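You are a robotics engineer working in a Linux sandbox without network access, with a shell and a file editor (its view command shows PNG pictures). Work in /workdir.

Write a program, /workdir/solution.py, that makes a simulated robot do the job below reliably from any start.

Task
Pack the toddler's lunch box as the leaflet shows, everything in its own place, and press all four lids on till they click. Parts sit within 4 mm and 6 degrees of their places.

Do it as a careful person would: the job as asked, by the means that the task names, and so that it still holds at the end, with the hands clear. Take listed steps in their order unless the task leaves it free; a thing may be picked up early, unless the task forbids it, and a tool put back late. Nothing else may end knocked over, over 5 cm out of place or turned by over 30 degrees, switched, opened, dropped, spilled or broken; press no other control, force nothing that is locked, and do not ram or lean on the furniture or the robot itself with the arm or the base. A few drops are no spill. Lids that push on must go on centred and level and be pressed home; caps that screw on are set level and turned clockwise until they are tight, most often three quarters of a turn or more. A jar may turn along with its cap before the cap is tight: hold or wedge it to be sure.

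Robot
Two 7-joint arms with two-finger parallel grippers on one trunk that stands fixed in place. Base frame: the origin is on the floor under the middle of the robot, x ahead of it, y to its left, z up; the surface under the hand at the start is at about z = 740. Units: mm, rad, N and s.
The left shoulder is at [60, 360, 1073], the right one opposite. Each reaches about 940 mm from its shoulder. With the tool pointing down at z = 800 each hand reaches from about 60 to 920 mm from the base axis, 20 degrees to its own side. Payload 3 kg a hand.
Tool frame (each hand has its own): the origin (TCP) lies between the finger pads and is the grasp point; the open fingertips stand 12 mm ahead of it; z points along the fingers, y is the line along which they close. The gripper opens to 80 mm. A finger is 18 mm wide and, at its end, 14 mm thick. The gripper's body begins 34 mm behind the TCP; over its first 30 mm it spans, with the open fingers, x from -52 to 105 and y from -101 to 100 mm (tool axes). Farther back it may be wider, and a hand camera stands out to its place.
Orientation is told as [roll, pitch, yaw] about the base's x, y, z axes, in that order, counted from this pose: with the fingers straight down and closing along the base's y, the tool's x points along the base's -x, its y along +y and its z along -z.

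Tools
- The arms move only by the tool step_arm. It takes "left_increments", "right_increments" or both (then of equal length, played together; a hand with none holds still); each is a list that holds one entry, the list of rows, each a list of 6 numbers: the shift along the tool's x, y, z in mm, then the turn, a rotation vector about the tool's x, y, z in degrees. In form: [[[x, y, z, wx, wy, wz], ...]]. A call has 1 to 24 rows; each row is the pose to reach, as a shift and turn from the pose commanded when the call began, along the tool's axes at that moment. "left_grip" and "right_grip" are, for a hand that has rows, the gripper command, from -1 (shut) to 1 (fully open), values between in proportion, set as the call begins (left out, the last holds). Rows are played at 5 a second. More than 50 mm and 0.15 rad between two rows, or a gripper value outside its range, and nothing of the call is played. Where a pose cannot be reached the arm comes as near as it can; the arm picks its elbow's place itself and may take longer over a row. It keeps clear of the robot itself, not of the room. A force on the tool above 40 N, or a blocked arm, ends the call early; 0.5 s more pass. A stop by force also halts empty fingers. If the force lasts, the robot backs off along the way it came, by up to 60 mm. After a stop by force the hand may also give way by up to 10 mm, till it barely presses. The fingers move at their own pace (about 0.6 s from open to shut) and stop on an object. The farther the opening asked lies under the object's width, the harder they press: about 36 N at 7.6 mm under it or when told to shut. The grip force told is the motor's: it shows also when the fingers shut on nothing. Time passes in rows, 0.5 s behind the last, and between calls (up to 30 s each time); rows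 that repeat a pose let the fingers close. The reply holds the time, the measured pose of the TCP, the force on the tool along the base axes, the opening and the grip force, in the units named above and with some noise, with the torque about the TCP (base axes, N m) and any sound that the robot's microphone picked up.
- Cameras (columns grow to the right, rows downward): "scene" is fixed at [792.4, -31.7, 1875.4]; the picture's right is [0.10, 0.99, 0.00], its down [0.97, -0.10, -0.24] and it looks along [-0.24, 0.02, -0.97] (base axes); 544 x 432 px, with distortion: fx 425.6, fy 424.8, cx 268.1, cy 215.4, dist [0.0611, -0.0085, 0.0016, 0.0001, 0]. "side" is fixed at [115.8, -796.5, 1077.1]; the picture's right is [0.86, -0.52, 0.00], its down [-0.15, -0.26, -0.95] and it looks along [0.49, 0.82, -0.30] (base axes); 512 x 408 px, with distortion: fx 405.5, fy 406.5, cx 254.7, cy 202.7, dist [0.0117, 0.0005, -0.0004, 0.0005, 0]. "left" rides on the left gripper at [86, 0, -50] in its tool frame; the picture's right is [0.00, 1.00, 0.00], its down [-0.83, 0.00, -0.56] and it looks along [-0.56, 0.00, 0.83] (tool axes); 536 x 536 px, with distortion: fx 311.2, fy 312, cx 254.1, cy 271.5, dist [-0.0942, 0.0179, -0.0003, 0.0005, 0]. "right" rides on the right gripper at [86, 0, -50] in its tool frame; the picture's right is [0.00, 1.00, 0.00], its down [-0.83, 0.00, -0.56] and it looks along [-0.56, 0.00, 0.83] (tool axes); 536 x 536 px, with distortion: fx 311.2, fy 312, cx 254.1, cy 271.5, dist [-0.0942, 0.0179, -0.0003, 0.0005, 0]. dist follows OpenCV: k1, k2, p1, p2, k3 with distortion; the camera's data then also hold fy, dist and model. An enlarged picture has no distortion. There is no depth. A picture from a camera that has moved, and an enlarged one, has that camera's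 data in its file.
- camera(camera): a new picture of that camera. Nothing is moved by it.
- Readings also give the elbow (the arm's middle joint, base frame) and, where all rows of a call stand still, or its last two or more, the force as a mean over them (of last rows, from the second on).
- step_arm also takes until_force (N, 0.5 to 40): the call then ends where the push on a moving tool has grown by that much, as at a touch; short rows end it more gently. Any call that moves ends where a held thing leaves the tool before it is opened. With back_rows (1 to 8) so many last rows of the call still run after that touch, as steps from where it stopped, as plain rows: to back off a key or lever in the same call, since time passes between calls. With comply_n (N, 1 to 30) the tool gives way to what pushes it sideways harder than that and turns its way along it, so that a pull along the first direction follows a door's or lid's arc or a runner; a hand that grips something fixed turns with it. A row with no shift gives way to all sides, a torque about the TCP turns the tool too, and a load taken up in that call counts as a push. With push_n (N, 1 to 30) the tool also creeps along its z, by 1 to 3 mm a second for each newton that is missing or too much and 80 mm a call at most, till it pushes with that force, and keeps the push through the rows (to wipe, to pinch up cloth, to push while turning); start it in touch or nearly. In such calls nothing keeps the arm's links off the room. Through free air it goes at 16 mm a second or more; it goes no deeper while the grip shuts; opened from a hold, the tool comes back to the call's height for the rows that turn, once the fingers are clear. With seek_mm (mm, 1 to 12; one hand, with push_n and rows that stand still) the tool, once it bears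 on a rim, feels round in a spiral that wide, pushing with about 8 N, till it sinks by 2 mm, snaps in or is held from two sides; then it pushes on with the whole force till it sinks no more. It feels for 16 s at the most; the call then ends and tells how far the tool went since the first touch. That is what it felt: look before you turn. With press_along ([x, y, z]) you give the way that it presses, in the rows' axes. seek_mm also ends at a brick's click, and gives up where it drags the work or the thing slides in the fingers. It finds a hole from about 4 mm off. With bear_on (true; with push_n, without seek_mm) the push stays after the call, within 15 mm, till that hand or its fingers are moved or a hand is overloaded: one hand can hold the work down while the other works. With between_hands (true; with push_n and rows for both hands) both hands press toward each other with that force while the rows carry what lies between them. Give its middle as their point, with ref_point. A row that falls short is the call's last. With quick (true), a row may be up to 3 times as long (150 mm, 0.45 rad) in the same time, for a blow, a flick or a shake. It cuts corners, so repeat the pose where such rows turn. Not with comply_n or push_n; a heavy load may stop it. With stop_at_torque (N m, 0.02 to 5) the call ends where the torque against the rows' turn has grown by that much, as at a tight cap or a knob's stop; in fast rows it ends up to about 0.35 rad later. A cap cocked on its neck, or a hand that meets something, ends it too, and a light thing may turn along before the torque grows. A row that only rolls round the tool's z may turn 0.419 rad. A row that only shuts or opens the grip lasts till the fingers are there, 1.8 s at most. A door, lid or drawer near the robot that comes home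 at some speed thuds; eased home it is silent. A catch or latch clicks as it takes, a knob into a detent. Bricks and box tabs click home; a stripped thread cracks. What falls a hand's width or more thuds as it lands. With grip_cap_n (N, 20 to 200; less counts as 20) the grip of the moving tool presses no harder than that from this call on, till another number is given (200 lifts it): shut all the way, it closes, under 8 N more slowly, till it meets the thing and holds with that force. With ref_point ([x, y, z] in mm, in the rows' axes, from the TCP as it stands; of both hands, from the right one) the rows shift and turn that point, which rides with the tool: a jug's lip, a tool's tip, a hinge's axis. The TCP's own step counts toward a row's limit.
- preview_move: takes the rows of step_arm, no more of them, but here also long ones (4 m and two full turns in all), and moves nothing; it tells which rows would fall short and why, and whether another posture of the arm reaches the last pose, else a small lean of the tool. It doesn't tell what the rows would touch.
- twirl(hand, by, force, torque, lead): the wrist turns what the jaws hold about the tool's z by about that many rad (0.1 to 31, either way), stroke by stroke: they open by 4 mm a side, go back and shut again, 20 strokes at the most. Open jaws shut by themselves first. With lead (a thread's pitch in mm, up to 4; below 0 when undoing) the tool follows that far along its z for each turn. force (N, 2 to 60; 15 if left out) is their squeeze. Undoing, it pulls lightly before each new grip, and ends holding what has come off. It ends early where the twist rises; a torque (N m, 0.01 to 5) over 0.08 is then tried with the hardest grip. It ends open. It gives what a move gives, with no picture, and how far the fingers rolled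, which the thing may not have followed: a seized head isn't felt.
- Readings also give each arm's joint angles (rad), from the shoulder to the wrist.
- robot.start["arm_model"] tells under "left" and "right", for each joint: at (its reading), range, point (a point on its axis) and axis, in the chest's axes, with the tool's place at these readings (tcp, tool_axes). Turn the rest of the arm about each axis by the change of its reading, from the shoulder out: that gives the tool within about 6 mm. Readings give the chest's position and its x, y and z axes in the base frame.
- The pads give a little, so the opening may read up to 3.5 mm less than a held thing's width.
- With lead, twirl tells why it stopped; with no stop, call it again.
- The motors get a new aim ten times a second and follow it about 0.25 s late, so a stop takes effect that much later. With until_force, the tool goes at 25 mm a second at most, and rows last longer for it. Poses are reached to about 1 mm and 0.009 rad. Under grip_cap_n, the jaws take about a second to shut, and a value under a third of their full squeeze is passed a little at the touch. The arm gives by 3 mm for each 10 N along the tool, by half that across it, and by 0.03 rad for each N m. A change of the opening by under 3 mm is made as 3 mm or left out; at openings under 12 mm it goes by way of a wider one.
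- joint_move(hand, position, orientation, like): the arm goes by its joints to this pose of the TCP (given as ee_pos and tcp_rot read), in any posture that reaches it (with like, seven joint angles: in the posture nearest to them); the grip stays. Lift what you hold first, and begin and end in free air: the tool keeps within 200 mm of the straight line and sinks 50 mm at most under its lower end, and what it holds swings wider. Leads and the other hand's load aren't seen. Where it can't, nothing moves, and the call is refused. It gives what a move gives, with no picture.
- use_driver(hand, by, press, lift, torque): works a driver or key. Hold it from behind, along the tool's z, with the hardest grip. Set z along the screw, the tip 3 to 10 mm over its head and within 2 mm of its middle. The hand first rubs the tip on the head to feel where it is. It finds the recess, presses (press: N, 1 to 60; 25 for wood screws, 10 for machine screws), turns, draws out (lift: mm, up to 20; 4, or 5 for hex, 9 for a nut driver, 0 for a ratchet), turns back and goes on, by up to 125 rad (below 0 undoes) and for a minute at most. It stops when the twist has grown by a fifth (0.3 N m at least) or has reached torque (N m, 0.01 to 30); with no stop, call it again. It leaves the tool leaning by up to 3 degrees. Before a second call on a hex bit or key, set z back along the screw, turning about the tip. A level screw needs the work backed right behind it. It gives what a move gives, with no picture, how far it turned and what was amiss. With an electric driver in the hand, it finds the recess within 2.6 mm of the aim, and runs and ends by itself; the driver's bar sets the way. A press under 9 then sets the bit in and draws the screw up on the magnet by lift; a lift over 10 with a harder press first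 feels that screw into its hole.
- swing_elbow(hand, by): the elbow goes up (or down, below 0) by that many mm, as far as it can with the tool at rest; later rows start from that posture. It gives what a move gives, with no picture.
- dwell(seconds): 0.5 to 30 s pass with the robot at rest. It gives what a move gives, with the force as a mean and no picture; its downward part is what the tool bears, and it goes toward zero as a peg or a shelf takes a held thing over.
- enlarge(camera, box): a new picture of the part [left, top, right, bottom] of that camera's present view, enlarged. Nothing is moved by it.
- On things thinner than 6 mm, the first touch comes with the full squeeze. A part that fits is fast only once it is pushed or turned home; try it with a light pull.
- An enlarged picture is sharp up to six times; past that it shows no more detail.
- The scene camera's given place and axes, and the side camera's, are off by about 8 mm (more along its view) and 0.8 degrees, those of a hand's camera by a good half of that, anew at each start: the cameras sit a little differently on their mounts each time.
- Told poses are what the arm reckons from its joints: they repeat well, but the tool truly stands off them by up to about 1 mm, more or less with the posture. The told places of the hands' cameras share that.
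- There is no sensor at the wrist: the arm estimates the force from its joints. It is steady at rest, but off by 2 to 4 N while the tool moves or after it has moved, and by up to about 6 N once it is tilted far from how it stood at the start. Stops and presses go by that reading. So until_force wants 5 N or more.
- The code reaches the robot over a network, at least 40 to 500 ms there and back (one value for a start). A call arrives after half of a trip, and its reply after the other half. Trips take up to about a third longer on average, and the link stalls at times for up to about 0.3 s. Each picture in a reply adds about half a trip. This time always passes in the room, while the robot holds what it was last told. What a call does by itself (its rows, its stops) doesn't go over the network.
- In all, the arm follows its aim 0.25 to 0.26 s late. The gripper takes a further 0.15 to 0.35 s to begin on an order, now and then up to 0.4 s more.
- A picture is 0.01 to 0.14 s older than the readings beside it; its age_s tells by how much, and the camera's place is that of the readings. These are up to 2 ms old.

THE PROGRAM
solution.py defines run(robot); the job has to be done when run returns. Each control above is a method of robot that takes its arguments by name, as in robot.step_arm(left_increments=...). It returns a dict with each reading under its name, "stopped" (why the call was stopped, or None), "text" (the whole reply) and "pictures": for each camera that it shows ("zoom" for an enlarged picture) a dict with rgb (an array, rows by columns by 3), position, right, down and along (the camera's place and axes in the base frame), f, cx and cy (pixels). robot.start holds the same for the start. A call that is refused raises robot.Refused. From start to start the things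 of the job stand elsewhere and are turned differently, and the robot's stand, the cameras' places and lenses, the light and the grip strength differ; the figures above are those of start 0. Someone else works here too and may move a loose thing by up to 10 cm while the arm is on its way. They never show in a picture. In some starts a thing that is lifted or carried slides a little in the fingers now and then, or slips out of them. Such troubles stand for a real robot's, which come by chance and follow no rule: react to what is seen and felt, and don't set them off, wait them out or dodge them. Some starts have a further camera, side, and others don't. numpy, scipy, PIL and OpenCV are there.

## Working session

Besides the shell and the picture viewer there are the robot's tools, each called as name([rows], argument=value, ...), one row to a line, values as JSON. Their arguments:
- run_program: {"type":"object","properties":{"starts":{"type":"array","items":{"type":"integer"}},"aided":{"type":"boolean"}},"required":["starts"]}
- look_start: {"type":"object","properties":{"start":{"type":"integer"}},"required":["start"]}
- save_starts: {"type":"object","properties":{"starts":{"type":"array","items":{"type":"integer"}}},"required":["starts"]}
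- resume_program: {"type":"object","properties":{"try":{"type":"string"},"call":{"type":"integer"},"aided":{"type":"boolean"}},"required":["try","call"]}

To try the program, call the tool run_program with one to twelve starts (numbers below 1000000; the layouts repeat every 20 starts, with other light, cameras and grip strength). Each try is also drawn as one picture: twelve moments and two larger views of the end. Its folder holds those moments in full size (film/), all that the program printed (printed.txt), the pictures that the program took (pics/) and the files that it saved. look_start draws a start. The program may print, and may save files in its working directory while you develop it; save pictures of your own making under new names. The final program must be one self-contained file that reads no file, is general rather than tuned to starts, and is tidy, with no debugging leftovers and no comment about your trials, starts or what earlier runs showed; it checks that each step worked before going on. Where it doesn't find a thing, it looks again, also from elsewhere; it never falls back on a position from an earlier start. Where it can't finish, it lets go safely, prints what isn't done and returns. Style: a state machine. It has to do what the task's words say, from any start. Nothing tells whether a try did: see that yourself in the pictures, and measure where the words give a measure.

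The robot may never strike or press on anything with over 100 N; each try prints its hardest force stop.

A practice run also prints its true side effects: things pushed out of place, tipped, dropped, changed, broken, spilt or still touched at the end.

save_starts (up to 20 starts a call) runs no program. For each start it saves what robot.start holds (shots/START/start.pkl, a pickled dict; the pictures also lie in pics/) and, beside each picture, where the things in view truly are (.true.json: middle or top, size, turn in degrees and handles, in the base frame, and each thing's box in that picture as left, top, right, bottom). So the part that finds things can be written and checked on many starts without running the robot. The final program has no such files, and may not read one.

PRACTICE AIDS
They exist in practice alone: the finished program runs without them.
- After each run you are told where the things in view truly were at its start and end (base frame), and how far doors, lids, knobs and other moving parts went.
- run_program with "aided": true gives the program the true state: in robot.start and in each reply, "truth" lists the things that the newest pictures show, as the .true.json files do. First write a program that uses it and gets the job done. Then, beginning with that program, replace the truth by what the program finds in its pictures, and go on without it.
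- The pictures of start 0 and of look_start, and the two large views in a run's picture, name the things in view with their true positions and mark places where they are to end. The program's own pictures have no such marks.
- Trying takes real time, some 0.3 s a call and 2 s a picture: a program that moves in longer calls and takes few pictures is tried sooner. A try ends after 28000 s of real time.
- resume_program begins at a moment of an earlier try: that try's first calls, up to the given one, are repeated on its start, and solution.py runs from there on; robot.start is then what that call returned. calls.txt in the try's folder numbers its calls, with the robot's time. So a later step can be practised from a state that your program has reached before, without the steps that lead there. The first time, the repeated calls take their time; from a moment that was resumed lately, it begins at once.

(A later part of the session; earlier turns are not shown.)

```bash
cd /workdir; cat src/a_core.py src/b_shapes.py
```

```text
"""Packs a toddler's lunch box as its leaflet shows, with two arms and their hand cameras.

The program is a state machine (class Packer). It calibrates both hand cameras on the box,
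surveys the table, and takes each part through find, plan, grasp, carry, set, press and check.
Poses are 4 x 4 matrices in the base frame; lengths are in mm, angles in rad, forces in N.
"""
from contextlib import suppress
from copy import copy
from dataclasses import dataclass, field, replace
from functools import cached_property, lru_cache
from itertools import product

import cv2
import numpy as np
from scipy.spatial import ConvexHull
from scipy.spatial.transform import Rotation

TABLE = 740.0
DEG, QUARTER = np.pi / 180, np.pi / 2
UP = np.array([0.0, 0.0, 1.0])


# ----------------------------------------------------------------------------- geometry

def turn(vector):
    """Rotation matrix of a rotation vector."""
    return cv2.Rodrigues(np.asarray(vector, float))[0]


def turn_vector(matrix):
    return Rotation.from_matrix(matrix).as_rotvec()


def pose(position=(0, 0, 0), rotation=None):
    result = np.eye(4)
    result[:3, 3] = position
    if rotation is not None:
        result[:3, :3] = rotation
    return result


def level(x, y, z, yaw=0.0):
    return pose((x, y, z), turn((0, 0, yaw)))


def inverse(frame):
    return pose(-frame[:3, :3].T @ frame[:3, 3], frame[:3, :3].T)


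def apply(frame, points):
    return np.asarray(points, float) @ frame[:3, :3].T + frame[:3, 3]


def shifted(frame, shift):
    return pose(frame[:3, 3] + shift, frame[:3, :3])


def raised_to(frame, height):
    return shifted(frame, UP * (height - frame[2, 3]))


def unit(vector):
    return vector / (np.linalg.norm(vector, axis=-1, keepdims=True) + 1e-12)


def wrap(angle, period=2 * np.pi):
    return (angle + period / 2) % period - period / 2


def lean_of(axis):
    """The horizontal rotation vector that takes the vertical to this axis."""
    across = np.array([-axis[1], axis[0], 0.0])
    return unit(across) * np.arctan2(np.linalg.norm(across), axis[2])


def tilt_of(frame):
    return np.arccos(np.clip(frame[2, 2], -1, 1))


def yaw_of(frame):
    upright = turn(-lean_of(frame[:3, 2])) @ frame[:3, :3]
    return np.arctan2(upright[1, 0], upright[0, 0])


def gap(first, second):
    """Horizontal distance between two poses."""
    return np.linalg.norm(first[:2, 3] - second[:2, 3])


def angle_between(first, second):
    return np.arccos(np.clip((np.trace(first[:3, :3].T @ second[:3, :3]) - 1) / 2, -1, 1))


def disc(radius):
    return cv2.getStructuringElement(cv2.MORPH_ELLIPSE, (2 * radius + 1,) * 2)


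DOWN = pose(rotation=np.diag([-1.0, 1.0, -1.0]))


def tool(position, yaw, lean=(0, 0, 0)):
    """Tool pose with the fingers down, turned by yaw and then leant by a rotation vector."""
    return pose(position, turn(lean) @ turn((0, 0, yaw))) @ DOWN


# ----------------------------------------------------------------------------- arms

STILL = [0.0] * 6
FINGERTIP = 12.0            # ahead of the TCP
OUT_OF_REACH = "out of reach"


class Fault(Exception):
    """A step did not work; the state machine decides what follows."""


class Arm:
    """One arm: what it can reach, its straight moves and its gripper."""

    HAND, WRIST, UPPER_ARM, FOREARM = 207.0, 88.0, 327.0, 393.0
    SPAN, FOLDED = 715.0, 228.0     # the most and the least from shoulder to wrist
    ELBOW_ROOM = 290.0              # kept from the other hand's home

    def __init__(self, robot, name, readings):
        self.robot, self.name, self.readings = robot, name, readings
        self.side = 1 if name == "left" else -1
        self.shoulder = np.array([60.0, 360.0 * self.side, 1073.0])
        self.home = tool((380, 440 * self.side, 1060), 0)
        self.mount, self.balance = np.zeros(6), np.ones(3)      # its camera's pose error and colour cast
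        self.handicap = 0.0                                     # added to the cost of its plans
        self.clicked = False

    def read(self, key):
        return self.readings[f"{self.name}_{key}"]

    @property
    def pose(self):
        rotation = Rotation.from_euler("xyz", self.read("tcp_rot")).as_matrix()
        return pose(self.read("ee_pos"), rotation) @ DOWN

    @property
    def opening(self):
        return self.read("grip_width")

    @property
    def wound(self):
        """How far the upper arm has crept round its own axis."""
        return abs(self.read("joint angles")[2])

    def bearing(self, position):
        offset = position - self.shoulder
        return np.arctan2(offset[1], offset[0])

    def twist(self, frame):
        """The hand's turn from the middle of the last joint's range."""
        return wrap(yaw_of(frame @ DOWN) - self.bearing(frame[:3, 3]) + self.side * 45 * DEG)

    def reserve(self, frame):
        """How much farther the arm could stretch at this pose."""
        axis = frame[:3, 2]
        offset = frame[:3, 3] - self.HAND * axis - self.shoulder
        along = offset @ axis
        across = np.sqrt(max(offset @ offset - along ** 2, 0))
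        return self.SPAN - np.hypot(along, across - self.WRIST)

    def wrist_bend(self, frame):
        """About how far the hand is bent in from the line of the forearm."""
        offset = frame[:3, 3] - self.HAND * frame[:3, 2] - self.shoulder
        outward = unit(offset * (1, 1, 0))
        across, rise = offset @ outward - self.WRIST, offset[2]
        span = np.hypot(across, rise)
        opening = np.arccos(np.clip((self.FOREARM ** 2 + span ** 2 - self.UPPER_ARM ** 2) / (2 * self.FOREARM * span), -1, 1))
        return 78 * DEG + np.arctan2(rise, across) - opening - np.arcsin(frame[:3, 2] @ outward)

    def cramped(self, frame):
        """Whether the elbow would fold too far at this pose or straight above it."""
        nearest = raised_to(frame, max(frame[2, 3], self.shoulder[2] + self.HAND * frame[2, 2]))
        return self.reserve(nearest) > self.SPAN - self.FOLDED

    def reaches(self, frame):
        return (self.reserve(frame) > 0 and not self.cramped(frame) and abs(self.twist(frame)) < 157 * DEG
                and self.wrist_bend(frame) > -22 * DEG
                and np.linalg.norm(frame[:2, 3] * (1, -1) - self.home[:2, 3]) > self.ELBOW_ROOM)

    def within_reach(self, frame):
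        """The pose, moved towards the shoulder or away from it as far as need be."""
        inward = unit((self.shoulder - frame[:3, 3]) * (1, 1, 0)) * (-1 if self.cramped(frame) else 1)
        nearer = (shifted(frame, distance * inward) for distance in range(0, 300, 10))
        return next((near for near in nearer if self.reaches(near) and self.reserve(near) > 12), frame)

    def line(self, start, end, step):
        """Poses from start to end, turning the way that the last joint allows."""
        ends = []
        for frame in (start, end):
            yaw = self.twist(frame) + self.bearing(frame[:3, 3]) - self.side * 45 * DEG
            ends.append(np.r_[frame[:3, 3], yaw, lean_of(-frame[:3, 2])])
        change = ends[1] - ends[0]
        angle = abs(change[3]) + np.linalg.norm(change[4:])
        count = int(np.ceil(max(np.linalg.norm(change[:3]) / step, angle / 0.135, 1)))
        values = ends[0] + np.arange(1, count + 1)[:, None] / count * change
        return [tool(value[:3], value[3], value[4:]) for value in values]

    def rows(self, frames):
        steps = inverse(self.pose) @ np.array(frames)
        return [[*map(float, step[:3, 3]), *map(float, turn_vector(step[:3, :3]) / DEG)] for step in steps]

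    def call(self, rows, opening=None, **options):
        if opening is not None:
            options[f"{self.name}_grip"] = float(np.clip(opening / 40 - 1, -1, 1))
        reply = self.robot.step_arm(**{f"{self.name}_increments": [rows]}, **options)
        self.readings.update(reply)
        self.clicked |= "snap" in reply["text"].partition("heard")[2]
        return reply

    def move(self, *goals, step=45.0, **options):
        """Goes through the goals in straight lines; returns why it stopped early, or None."""
        frames, start = [], self.pose
        for goal in goals:
            frames += self.line(start, goal, step)
            start = goal
        frames.append(start)
        for first in range(0, len(frames), 24):
            reply = self.call(self.rows(frames[first:first + 24]), **options)
            if reply["stopped"]:
                return reply["stopped"]
            if OUT_OF_REACH in reply["text"] and np.linalg.norm(
                    self.pose[:3, 3] - frames[first:first + 24][-1][:3, 3]) > 3:
                return OUT_OF_REACH
        return None

    def grip(self, opening, settle=False):
        """Drives the jaws to this opening with the arm at rest; on soft food they take a while to settle."""
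        if self.call([STILL] * 3, opening)["stopped"] or settle:
            for _ in range(5):
                before = self.opening
                if not self.call([STILL] * 3)["stopped"] and abs(self.opening - before) < 0.5:
                    break

    def holds(self, soft=False):
        """Whether the jaws press on something. The press on soft food is faint, so it is felt several times."""
        for _ in range(4):
            if self.read("grip_force") > (0.5 if soft else 5) and self.opening > 1.5:
                return True
            self.readings.update(self.robot.dwell(seconds=0.5))
        return False

    def unwind(self):
        """Brings the joints back to their plain posture, with the hand at home."""
        plain = [0.25 * self.side, -0.7, 0.0, 2.73, 0.0, 1.1, 0.25 * self.side]
        with suppress(self.robot.Refused):
            self.readings.update(self.robot.joint_move(
                hand=self.name, position=self.home[:3, 3].tolist(), orientation=[0.0, 0.0, 0.0], like=plain))


# ----------------------------------------------------------------------------- the parts

def ring(length, width, radius, z, steps=6):
    """A rectangle with round corners (a circle if the radius is half its size) at height z."""
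    angles = np.linspace(0, np.pi / 2, steps)
    corners = []
    for quarter, (sx, sy) in enumerate([(1, 1), (-1, 1), (-1, -1), (1, -1)]):
        a = angles + quarter * np.pi / 2
        corners.append(np.c_[sx * (length / 2 - radius) + radius * np.cos(a),
                             sy * (width / 2 - radius) + radius * np.sin(a), np.full(steps, z)])
    return np.vstack(corners)


def circle(radius, z):
    return ring(2 * radius, 2 * radius, radius, z, 13)


def slab(length, width, height, corner, edge, at=(0, 0, 0)):
    """Surface points of an upright block or disc with rounded edges, its foot at `at`."""
    rings = []
    for angle in np.linspace(0, np.pi / 2, 4):
        inset, rise = edge * (1 - np.cos(angle)), edge * (1 - np.sin(angle))
        for z in (rise, height - rise):
            rings.append(ring(length - 2 * inset, width - 2 * inset, max(corner - inset, 0), z,
                              13 if corner > 10 else 4))
    return np.vstack(rings) + at


def block(x, y, z):
    """The eight corners of a block given by its extents."""
    return np.array([(a, b, c) for a in x for b in y for c in z], float)


def lying(points, rotation):
    """The frame of a body that is turned by a rotation vector and rests on the level z = 0."""
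    frame = pose(rotation=turn(rotation))
    placed = apply(frame, points)
    return shifted(frame, -np.r_[(placed.min(0) + placed.max(0))[:2] / 2, placed[:, 2].min()])


@dataclass(eq=False)
class Kind:
    """A sort of thing. Its frame stands in the middle of its foot, x along its length."""
    name: str
    colour: str
    symmetry: int                               # equal turns about z; 0 for round
    hulls: list                                 # convex bodies that show: (points, colour)
    faces: list = field(default_factory=list)   # flat faces, anticlockwise: (points, colour)
    solids: list = None                         # convex bodies that hide things and stop the hand
    count: int = 1
    falls: tuple = ()                           # turns to the other ways in which it may be lying
    tumbles: tuple = ()                         # and to those in which it may land when dropped

    def __post_init__(self):
        self.solids = self.solids or [points for points, _ in self.hulls]
        self.points = np.vstack([points for points, _ in self.hulls])
        self.centres = [(points.min(0) + points.max(0)) / 2 for points, _ in self.hulls]
        self.size = np.ptp(self.points, axis=0)
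        self.middle = np.array([0, 0, self.size[2] / 2])
        self.rests = [np.eye(4)] + [lying(self.points, np.array(fall) * DEG) for fall in self.falls]
        self.landings = self.rests + [lying(self.points, np.array(fall) * DEG) for fall in self.tumbles]


def gripped(kind, opening):
    """A thing as it looks in the jaws.

    Soft food is squeezed, a rice cake's top merges with its side, and the long divider's sides mirror the box.
    """
    if kind is LONG_DIVIDER:
        return Kind(kind.name, kind.colour, kind.symmetry, [(kind.points, "mirroring lime")])
    scale = (1, min((opening + 1) / kind.size[1], 1) if kind in FOOD else 1, 1)
    hulls, faces = ([(points * scale, colour) for points, colour in parts] for parts in (kind.hulls, kind.faces))
    return Kind(kind.name, kind.colour, kind.symmetry, hulls, [] if kind is RICE_CAKE else faces)


def crown(kind):
    """A thing as it looks in a compartment, where its sides are in the dark."""
    colour = "reddish" if kind in CUTLERY else kind.colour
    tops = [(points[points[:, 2] > points[:, 2].max() - 2], colour) for points, _ in kind.hulls]
    return Kind(kind.name, colour, kind.symmetry, tops)


def make_pot(colour):
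    body = np.vstack([circle(21.8, 0), circle(23, 3.5), circle(25, 38)])
    return Kind(f"{colour} pot", colour, 0, [(body, colour)], tumbles=([0, 87, 0],))


def make_disc(name, diameter, height, edge, count):
    return Kind(name, "white", 0, [(slab(diameter, diameter, height, diameter / 2, edge), "white")],
                [(circle(diameter / 2 - 0.15, height - 0.7 * edge), "white")], count=count)


def make_divider(name, colour, length, count):
    body = np.vstack([ring(length - 8, 3.4, 0, 0, 1), ring(length, 3.4, 0, 5, 1), ring(length, 3.4, 0, 36, 1)])
    return Kind(name, colour, 2, [(body, colour)], count=count, tumbles=([90, 0, 0],))


def make_cutlery(name, colour, head):
    handle = slab(62, 16.5, 15.5, 3.3, 3.3, (-21, 0, 0))
    return Kind(name, colour, 1, [(handle, colour), (head, colour)], tumbles=([90, 0, 0], [0, -90, 0]))


def make_sandwich():
    jam = np.array([[25, -22, 9.7], [25, 22, 9.7], [25, 22, 14], [25, -22, 14]])
    faces = [(apply(level(0, 0, 0, k * np.pi / 2), jam), "jam") for k in range(4)]
    return Kind("sandwich", "bread", 4, [(slab(50, 50, 22, 3, 2.5), "bread")], faces, count=2)


def make_muffin():
    dome = [circle(25.3 * np.cos(a), 25.5 + 16 * np.sin(a)) for a in np.radians([0, 15, 30, 45, 60, 75, 88])]
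    case = np.vstack([circle(17.8, 0), circle(24.3, 25.3)])
    return Kind("muffin", "brown", 0, [(np.vstack(dome), "brown"), (case, "white")], falls=([0, 75, 0],))


def make_box():
    body = np.vstack([ring(172, 238, 5, 1.3), ring(172, 238, 5, RIM - 1), ring(170.6, 236.6, 4.4, RIM)])
    walls = [block((s * 83, s * 86), (-119, 119), (0, RIM)) for s in (-1, 1)]
    walls += [block((-86, 86), (s * 116, s * 119), (0, RIM)) for s in (-1, 1)]
    return Kind("lunch box", "blue", 1, [(body, "blue")], solids=walls + PARTITIONS)


def make_cover():
    plate = block((-122.8, 122.8), (-90, 90), (0, 13))
    return Kind("box lid", "lime", 2, [(slab(245.5, 180, 13, 8, 5), "lime")],
                solids=[plate, block((-45, 45), (-7, 7), (13, 38))])


def make_leaflet():
    """It leans back from its foot, along its own y."""
    sheet = np.array([(x, 150 * k, 2 + 265 * k) for x in (-210.5, 210.5) for k in (0, 1)])
    steps = [block((-208, 208), (2.5 * k + 4, 155), (0, 4.5 * k + 4.5)) for k in range(60)]
    return Kind("leaflet", "white", 1, [(sheet, "white")], solids=steps)


FLOOR, RIM, SLOTS = 4.0, 56.0, (-36, 0, 36)
PARTITIONS = [block((47, 50), (-116, 116), (0, 40)), block((-83, 47), (-90, -87), (0, 40)),
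              block((50, 83), (-1.5, 1.5), (0, 40))]
BOX, COVER, LEAFLET = make_box(), make_cover(), make_leaflet()
BOARD = Kind("cutting board", "wood", 2, [(slab(250, 165, 10, 4, 3), "wood")])
RACK = Kind("rack", "tan", 2, [(slab(170, 106, 6, 1, 1), "tan")],
            solids=[block((-85, 85), (-53, 53), (0, 6))] + [
                block((-50, 50), (y + s * 3, y + s * 9), (0, 17)) for y in SLOTS for s in (-1, 1)])
LONG_DIVIDER = make_divider("long divider", "lime", 201, 1)
SHORT_DIVIDER = make_divider("short divider", "yellow", 128, 2)
NOTCHES = {LONG_DIVIDER: [(x, 0, z) for x in (-34.5, 34.5) for z in range(22, 35, 2)],
           SHORT_DIVIDER: [(0, 0, z) for z in range(2, 15, 2)]}
ORANGE_POT, GREEN_POT, PURPLE_POT = (make_pot(colour) for colour in ("orange", "green", "purple"))
POT_LID = make_disc("pot lid", 56.7, 11.3, 1.5, 3)
RICE_CAKE = make_disc("rice cake", 50, 16, 2.8, 2)
SANDWICH, MUFFIN = make_sandwich(), make_muffin()
FORK = make_cutlery("fork", "pink", slab(29.6, 21.7, 4, 1.5, 1.5, (37, 0, 4.65)))
SPOON = make_cutlery("spoon", "red", np.vstack([circle(8.4, 3.5), circle(12, 8.7)]) * (1.18, 1, 1) + (37.3, 0, 0))
END_FOR_END = level(-42, 0, 0, np.pi)       # leaves the handle where it is, with the head at its other end
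ICE_PACK = Kind("ice pack", "ice", 2, [(slab(118.3, 20.2, 45.6, 3.7, 3.7), "ice")], tumbles=([90, 0, 0], [0, -90, 0]))
SUPPORTS, DIVIDERS = (BOARD, RACK), (LONG_DIVIDER, SHORT_DIVIDER)
POTS, FOOD, CUTLERY = (ORANGE_POT, GREEN_POT, PURPLE_POT), (RICE_CAKE, SANDWICH, MUFFIN), (FORK, SPOON)
LONG = (*DIVIDERS, *CUTLERY, ICE_PACK)
PARTS = (*LONG, *POTS, POT_LID, *FOOD)
KINDS = (BOX, LEAFLET, COVER) + SUPPORTS + PARTS
```

```bash
cd /workdir; cat src/c_vision.py
```

```text
# ----------------------------------------------------------------------------- seeing

# colour: middle of its hues, their half range, least and greatest saturation
COLOURS = {
    "blue": (216, 14, 0.45, 2), "lime": (79, 15, 0.45, 2), "green": (110, 20, 0.4, 2),
    "yellow": (50, 13, 0.5, 2), "orange": (19, 11, 0.68, 2), "brown": (20, 11, 0.48, 2),
    "red": (2, 11, 0.5, 2), "jam": (358, 22, 0.42, 2), "pink": (338, 17, 0.25, 0.8), "warm pink": (348, 27, 0.25, 2),
    "purple": (255, 30, 0.35, 2), "ice": (187, 20, 0.17, 0.65), "warm ice": (165, 42, 0.14, 0.65),
    "wood": (38, 13, 0.26, 0.75), "tan": (25, 11, 0.42, 0.9), "mirroring lime": (100, 78, 0.15, 2),
    "reddish": (350, 42, 0.15, 2), "bread": (50, 18, 0.1, 0.46), "white": (45, 400, -1, 0.3),
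}
PALE = ("white", "bread")
ON_END = {"pink": "warm pink", "ice": "warm ice"}       # on its end, a thing is lit by what it stands on


def hand_blocks(opening):
    """The gripper's body, pads and fingers in the tool frame."""
    half = opening / 2
    blocks = [block((-32, 32), (-101, 101), (-64, -34))]
    for s in (-1, 1):
        blocks += [block((-9, 9), (s * half, s * (half + 14)), (-9, 12)),
                   block((-11, 11), (s * (half + 4), s * (half + 21)), (-16, -9)),
                   block((-11, 11), (s * (half + 8), s * (half + 27)), (-34, -16))]
    return blocks


def hidden(eye, points, frame, solids, swell=0.0):
    """Which points the bounding blocks of some solids hide from the eye."""
    start = apply(inverse(frame), eye)
    rays = apply(inverse(frame), points) - start + 1e-9
    near = (np.array([solid.min(0) for solid in solids])[:, None] - swell - start) / rays
    far = (np.array([solid.max(0) for solid in solids])[:, None] + swell - start) / rays
    enter, leave = np.minimum(near, far).max(2), np.maximum(near, far).min(2)
    return np.any((enter < leave) & (leave > 0) & (enter < 1 - (1.5 + 2 * swell) / np.linalg.norm(rays, axis=1)), axis=0)


class View:
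    """A hand camera's picture with the pose of the camera and of its tool."""

    def __init__(self, picture, tool_pose, opening, mount, balance):
        axes = np.array([picture["right"], picture["down"], picture["along"]]).T
        self.told = pose(picture["position"], turn(turn_vector(axes)))
        self.tool, self.hand = tool_pose, hand_blocks(opening)
        self.focal = np.array([picture["f"], picture.get("fy", picture["f"])])
        self.centre = np.array([picture["cx"], picture["cy"]])
        self.dist = np.array(picture.get("dist", np.zeros(5)), float)
        self.raw = picture["rgb"]
        self.limit = np.array(self.raw.shape[1::-1]) - 1
        self.remount(mount)
        self.rebalance(balance)

    def remount(self, mount):
        self.frame = self.told @ pose(mount[:3], turn(mount[3:]))
        self.eye = self.frame[:3, 3]

    def rebalance(self, balance):
        self.image = cv2.GaussianBlur((self.raw / balance).astype(np.float32), (0, 0), 0.8)
        self.maps = {}

    def brightened(self):
        """The same view with its shadows lifted."""
        view = copy(self)
        view.image, view.maps = 255 * (self.image / 255) ** 0.6, {}
        return view

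    def project(self, points):
        """Pixels and depths of points in the base frame."""
        local = (points - self.eye) @ self.frame[:3, :3]
        depth = np.maximum(local[:, 2], 1.0)
        x, y = np.clip(local[:, :2] / depth[:, None], -1.5, 1.5).T
        k1, k2, p1, p2, k3 = self.dist
        r = x * x + y * y
        gain = 1 + r * (k1 + r * (k2 + r * k3))
        bent = np.c_[x * gain + 2 * p1 * x * y + p2 * (r + 2 * x * x), y * gain + p1 * (r + 2 * y * y) + 2 * p2 * x * y]
        return bent * self.focal + self.centre, depth

    def sees(self, points, margin=4):
        """Which points lie in the picture and not behind the robot's own hand."""
        pixels, depth = self.project(points)
        inside = (depth > 20) & np.all((pixels > margin) & (pixels < self.limit - margin), axis=1)
        return inside & ~hidden(self.eye, points, self.tool, self.hand, 1.0)

    @cached_property
    def field(self):
        """1 for the pixels that show the room, 0 for those of the hand and of the picture's border."""
        rows, columns = np.mgrid[:self.limit[1] + 1:4, :self.limit[0] + 1:4]
        flat = cv2.undistortPoints(((np.c_[columns.ravel(), rows.ravel()] - self.centre) / self.focal)[:, None],
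                                   np.eye(3), self.dist)[:, 0]
        seen = self.sees(apply(self.frame, 500 * np.c_[flat, np.ones(len(flat))])).reshape(rows.shape)
        return cv2.resize(cv2.erode(seen.astype(np.uint8), np.ones((3, 3))), self.raw.shape[1::-1])

    def sample(self, image, pixels):
        return cv2.remap(image, pixels.astype(np.float32), None, cv2.INTER_LINEAR, borderMode=cv2.BORDER_REPLICATE)

    def likeness(self, colour):
        """For each pixel, from 0 to 1, how well it has this colour."""
        middle, spread, least, most = COLOURS[colour]
        hue, saturation, value = cv2.split(cv2.cvtColor(self.image / 255, cv2.COLOR_RGB2HSV))
        terms = [(spread - abs(wrap(hue - middle, 360))) / 6, (saturation - least) / 0.12,
                 (most - saturation) / 0.12, (value - 0.04) / 0.04]
        return np.clip(np.min(terms, axis=0) + 0.5, 0, 1).astype(np.float32)

    def contrast(self, colour):
        """A map that falls where a thing of this colour ends; pale things end where it gets darker."""
        if colour not in self.maps:
            like = self.likeness(colour)
            self.maps = dict(list(self.maps.items())[-1:])      # they are large, so two are kept at most
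            self.maps[colour] = 0.8 * (np.log(self.image[..., 1:] + 12).sum(2) + like) if colour in PALE else like
        return self.maps[colour]


def along_polygon(corners, spacing):
    """Evenly spread points on a closed polygon, and its direction at each."""
    sides = np.roll(corners, -1, axis=0) - corners
    lengths = np.linalg.norm(sides, axis=1)
    ends = np.cumsum(lengths)
    marks = np.arange(spacing / 2, ends[-1], spacing)
    index = np.searchsorted(ends, marks)
    direction = unit(sides[index])
    return corners[index] + direction * (marks - ends[index] + lengths[index])[:, None], direction


def outline(kind, frame, view, screens=()):
    """The edges that a thing should show: per colour, its points, their pixels, outward normals and depths."""
    eye = apply(inverse(frame), view.eye)
    gaze = unit(kind.points.mean(0) - eye)
    across = unit(np.cross(gaze, [0.31, 0.95, 0.05]))
    axes = np.array([across, np.cross(gaze, across), gaze]).T

    def flat(points):
        local = (points - eye) @ axes
        return (100 * local[:, :2] / np.maximum(local[:, 2:], 1.0)).astype(np.float32)

    loops = [(points[cv2.convexHull(flat(points), returnPoints=False)[::-1, 0]], colour) for points, colour in kind.hulls]
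    bodies = len(loops)
    for points, colour in kind.faces:
        normal = unit(np.cross(points - points[0], np.roll(points, -1, axis=0) - points[0]).sum(0))
        seen = flat(points) * np.float32(view.focal[0] / 100)
        if normal @ (eye - points.mean(0)) > 0 and cv2.contourArea(seen) > 1.8 * cv2.arcLength(seen, True):
            loops.append((points, colour))
    result = []
    for number, (corners, colour) in enumerate(loops):
        points, direction = along_polygon(corners, np.clip(max(kind.size) / 30, 2.0, 4.0))
        placed = apply(frame, points)
        keep = view.sees(placed)
        for other in range(bodies if number < bodies else 0):
            if np.linalg.norm(kind.centres[other] - eye) < np.linalg.norm(kind.centres[number] - eye):
                border = flat(loops[other][0])
                sides = unit(np.roll(border, -1, axis=0) - border)
                offsets = flat(points)[:, None] - border
                keep &= (offsets[..., 1] * sides[:, 0] - offsets[..., 0] * sides[:, 1]).max(1) > 0.05
        for screen in screens:
            keep &= ~hidden(view.eye, placed, screen.frame, screen.kind.solids, 0.5)
        if keep.any():
            pixels, depth = view.project(placed[keep])
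            tangent = unit(view.project(apply(frame, points[keep] + 0.2 * direction[keep]))[0] - pixels)
            result.append((colour, points[keep], pixels, np.c_[-tangent[:, 1], tangent[:, 0]], depth))
    return result


def match(kind, frame, view, reach, screens=()):
    """Finds, within reach (mm) of each outline point, the edge in the picture.

    Returns rows of: the point (3), its edge's pixel (2), the normal (2), mm per pixel, the edge's
    clearness from 0 to 1, and its offset in pixels.
    """
    found = [np.zeros((0, 10))]
    for colour, points, pixels, normals, depth in outline(kind, frame, view, screens):
        if abs(frame[2, 0]) > 0.7:
            colour = ON_END.get(colour, colour)
        scale = depth / view.focal[0]
        span = np.clip(reach / scale, 2.0, 40.0)
        steps = np.arange(-int(span.max()) - 4, int(span.max()) + 5.0)
        line = pixels[:, None] + normals[:, None] * steps[:, None]
        aside = 1.3 * normals[:, None, ::-1] * (1, -1)
        colours = sum(view.sample(view.image, line + k * aside) for k in (-1, 0, 1)) / 3
        inside = view.sample(view.contrast(colour), line)
        change = (colours[:, 2:] - colours[:, :-2]) / 2
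        if colour not in PALE:
            change -= 0.85 * change.mean(2, keepdims=True)
        slope = np.linalg.norm(change, axis=2)
        slope, before, after = slope[:, 2:-2], slope[:, 1:-3], slope[:, 3:-1]
        light = (colours[:, 1:-5] + colours[:, 5:-1]).max(2) / 2 + 25
        fall = np.clip((inside[:, :-6] + inside[:, 1:-5] - inside[:, 5:-1] - inside[:, 6:]) / 2, 0, 1)
        clear = np.minimum(slope / light / 0.035, 1) * (0.2 + 0.8 * np.minimum(2 * fall, 1))
        offset = steps[3:-3] + np.clip((before - after) / (2 * (before + after - 2 * slope) - 1e-6), -0.5, 0.5)
        peak = (slope >= before) & (slope > after) & (abs(offset) <= span[:, None])
        merit = peak * clear * (slope / light) ** 0.3 * np.exp(-(offset / span[:, None]) ** 2)
        best = np.arange(len(points)), merit.argmax(1)
        found.append(np.c_[points, pixels + normals * offset[best][:, None], normals, scale,
                           clear[best] * peak[best], offset[best]])
    return np.vstack(found)


def misses(edges, frame, view):
    """How far, in pixels, a thing's outline lies from the edges found."""
    return ((view.project(apply(frame, edges[:, :3]))[0] - edges[:, 3:5]) * edges[:, 5:7]).sum(1)


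def adjust(residuals, nudges, weights, tolerance, prior):
    """Robust Gauss-Newton: the small change of parameters that makes residuals and prior least."""
    change = np.zeros(len(nudges))
    base, base_prior = residuals(change), prior(change)
    probes = np.diag(nudges)
    slopes = np.array([residuals(probe) - base for probe in probes]).T
    prior_slopes = np.array([prior(probe) - base_prior for probe in probes]).T
    for _ in range(6):
        weight = weights / (1 + ((base + slopes @ change) / tolerance) ** 2) ** 2
        normal = slopes.T @ (slopes * weight[:, None]) + prior_slopes.T @ prior_slopes + 1e-7 * np.eye(len(change))
        change = -np.linalg.solve(normal, slopes.T @ (weight * base) + prior_slopes.T @ base_prior)
    return change * nudges


def moved(frame, change, about):
    """A frame shifted by change[:3] and turned by change[3:] about a point of its own."""
    pivot, rotation = apply(frame, about), turn(change[3:])
    return pose(pivot + change[:3] - rotation @ pivot, rotation) @ frame


def rolled(frame, kind, angle):
    """A thing's frame turned about its length."""
    return moved(frame, np.r_[0, 0, 0, angle * frame[:3, 0]], kind.middle)


@dataclass(eq=False)
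class Thing:
    kind: Kind
    frame: np.ndarray
    score: float = 0.0      # the share of its outline that the pictures bear out
    seen: int = 0           # how many outline points were in view
    perched: bool = False   # whether it rests in the box or on another part

    @property
    def middle(self):
        return apply(self.frame, self.kind.middle)

    @property
    def overturned(self):
        """Whether it is a long thing on its side, back or end."""
        return self.kind in LONG and tilt_of(self.frame) > 45 * DEG

    @property
    def roll(self):
        """How far a long thing that lies is rolled over, in whole quarter turns."""
        along, across, up = self.frame[2, :3]
        return QUARTER * round(np.arctan2(across, up) / QUARTER) if self.kind in LONG and abs(along) < 0.8 else 0.0

    @property
    def straightened(self):
        """Its frame without its lean; a round thing that has fallen over keeps that."""
        if not self.kind.symmetry and tilt_of(self.frame) > 35 * DEG:
            return self.frame
        axis = self.frame[:3, abs(self.frame[2, :3]).argmax()]
        return moved(self.frame, np.r_[0, 0, 0, -lean_of(axis * np.sign(axis[2]))], self.kind.middle)

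    @property
    def leans(self):
        return bool(angle_between(self.frame, self.straightened) > 3 * DEG)

    @property
    def footprint(self):
        return cv2.convexHull(apply(self.frame, self.kind.points)[:, :2].astype(np.float32))

    @property
    def trust(self):
        """The score, less where little of the outline was in view."""
        return self.score * self.seen / (self.seen + 60)


def fit(kind, frame, views, prior, reaches=(8, 6, 4, 3, 2, 1.5), screens=()):
    """Moves a thing from this frame until its outline lies on the edges in the views.

    prior(frame) gives further residuals that say where the thing can be.
    """
    for reach in reaches:
        sets = [(match(kind, frame, view, reach, screens), view) for view in views]
        edges = np.vstack([found for found, _ in sets])
        if len(edges) < 8:
            return Thing(kind, frame)
        change = adjust(
            lambda c: np.concatenate([misses(found, moved(frame, c, kind.middle), view) for found, view in sets]),
            np.array([0.05] * 3 + [0.001] * 3), 0.3 * edges[:, 8], np.maximum(0.6 * reach / edges[:, 7], 1.2),
            lambda c: prior(moved(frame, c, kind.middle)))
        frame = moved(frame, change, kind.middle)
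    edges = np.vstack([match(kind, frame, view, 2.0, screens) for view in views])
    near = abs(edges[:, 9]) < np.maximum(1.0 / edges[:, 7], 1.2)
    return Thing(kind, frame, float((near * edges[:, 8]).sum() / max(len(edges), 30)), len(edges))


def snugness(thing, views, screens):
    """How closely, from 0 to 1, a thing's outline lies on those of its edges that enlarged views show."""
    edges = np.vstack([match(thing.kind, thing.frame, view, 1.5, screens) for view in views])
    return edges[:, 8] @ np.exp(-(edges[:, 9] * edges[:, 7] / 0.35) ** 2) / (edges[:, 8].sum() + 1)


def resting(kind, start, height=0.3, lean=0.001):
    """Prior for a thing that keeps the height and the lean of its start, within these slacks."""
    level_of = apply(start, kind.middle)[2]
    return lambda frame: np.r_[(apply(frame, kind.middle)[2] - level_of) / height, (frame[2, :3] - start[2, :3]) / lean]


def close_to(start, about, slacks, axes=np.eye(3)):
    """Prior for a thing near its start; slacks are for the shifts of a point and the turns, along these axes."""
    def prior(frame):
        shift = apply(frame, about) - apply(start, about)
        return np.r_[shift @ axes, turn_vector(frame[:3, :3] @ start[:3, :3].T) @ axes] / slacks
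    return prior


def facing(box_frame, views):
    """The box's frame the right way round: its outline is the same both ways, but not its partitions."""
    def evidence(frame):
        total = 0.0
        for view, partition in product(views, PARTITIONS[:2]):
            low, high = partition.min(0), partition.max(0)
            across = np.eye(3)[np.argmin(high - low)]
            middle, along = (low + high) / 2 + UP * high[2] / 2, (high - low) * (1 - across - UP)
            line = middle + np.linspace(-0.4, 0.4, 25)[:, None] * along
            points = apply(frame, line[:, None] + np.arange(-4, 5)[:, None] * across)
            if view.sees(points[:, 4]).all():
                light = view.sample(view.image, view.project(points.reshape(-1, 3))[0].reshape(25, 9, 2)).sum(2)
                total += abs(np.median(np.diff(np.log(light + 15)), axis=0)).sum()
        return total

    return max((box_frame, box_frame @ level(0, 0, 0, np.pi)), key=evidence)


def notched(divider, views):
    """A fallen divider's frame the right way round: its outline is much the same both ways, but not its notches."""
    kind = divider.kind

    def filled(frame):
        return sum(view.sample(view.contrast(kind.colour), view.project(apply(frame, NOTCHES[kind]))[0][None]).sum()
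                   for view in views)

    return min((divider.frame, rolled(divider.frame, kind, np.pi)), key=filled)


def labelled(pack, views):
    """A fallen ice pack's frame the right way up, as the space between the two words on its faces tells."""
    def light(frame):
        total = 0.0
        for view in views:
            towards = unit(apply(inverse(frame), view.eye))[1]
            space = apply(frame, [(8 * np.sign(towards), 10 * np.sign(towards), z) for z in range(19, 28)])
            total += towards ** 2 * view.sample(view.image, view.project(space)[0][None]).sum()
        return total

    return max((pack.frame, rolled(pack.frame, ICE_PACK, np.pi)), key=light)


def calibrate(views, box_frame):
    """The error of a hand camera's told pose, and the fitted box, from views of the box."""
    mount = np.zeros(6)
    spread = np.array([5, 5, 5, 0.01, 0.01, 0.01])

    def placed(change):
        for view in views:
            view.remount(mount + change[:6])
        return moved(box_frame, np.r_[change[6:8], 0, 0, 0, change[8]], np.zeros(3))

    def residuals(change):
        frame = placed(change)
        return np.concatenate([misses(found, frame, view) for found, view in sets])

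    box_frame = placed(np.zeros(9))
    for reach in (14, 10, 6, 4, 3, 2, 2):
        sets = [(match(BOX, box_frame, view, reach), view) for view in views]
        edges = np.vstack([found for found, _ in sets])
        change = adjust(residuals, np.array([0.05] * 3 + [2e-4] * 3 + [0.05, 0.05, 5e-4]), 0.3 * edges[:, 8],
                        np.maximum(0.6 * reach / edges[:, 7], 1.0), lambda c: (mount + c[:6]) / spread)
        box_frame = placed(change)
        mount = mount + change[:6]
    return mount, fit(BOX, box_frame, views, None, reaches=())


def table_colour(views):
    """The colour cast of a camera: the tint of the grey table top in its pictures."""
    tints = []
    for view in views:
        pixels = view.raw[:int(0.6 * view.limit[1]):4, ::4].reshape(-1, 3).astype(float)
        top = pixels.max(1)
        grey = (np.ptp(pixels, axis=1) < 0.35 * top) & (top > 60) & (top < 190)
        tints.append(pixels[grey] / pixels[grey].mean(1, keepdims=True))
    return np.median(np.vstack(tints), axis=0)
```

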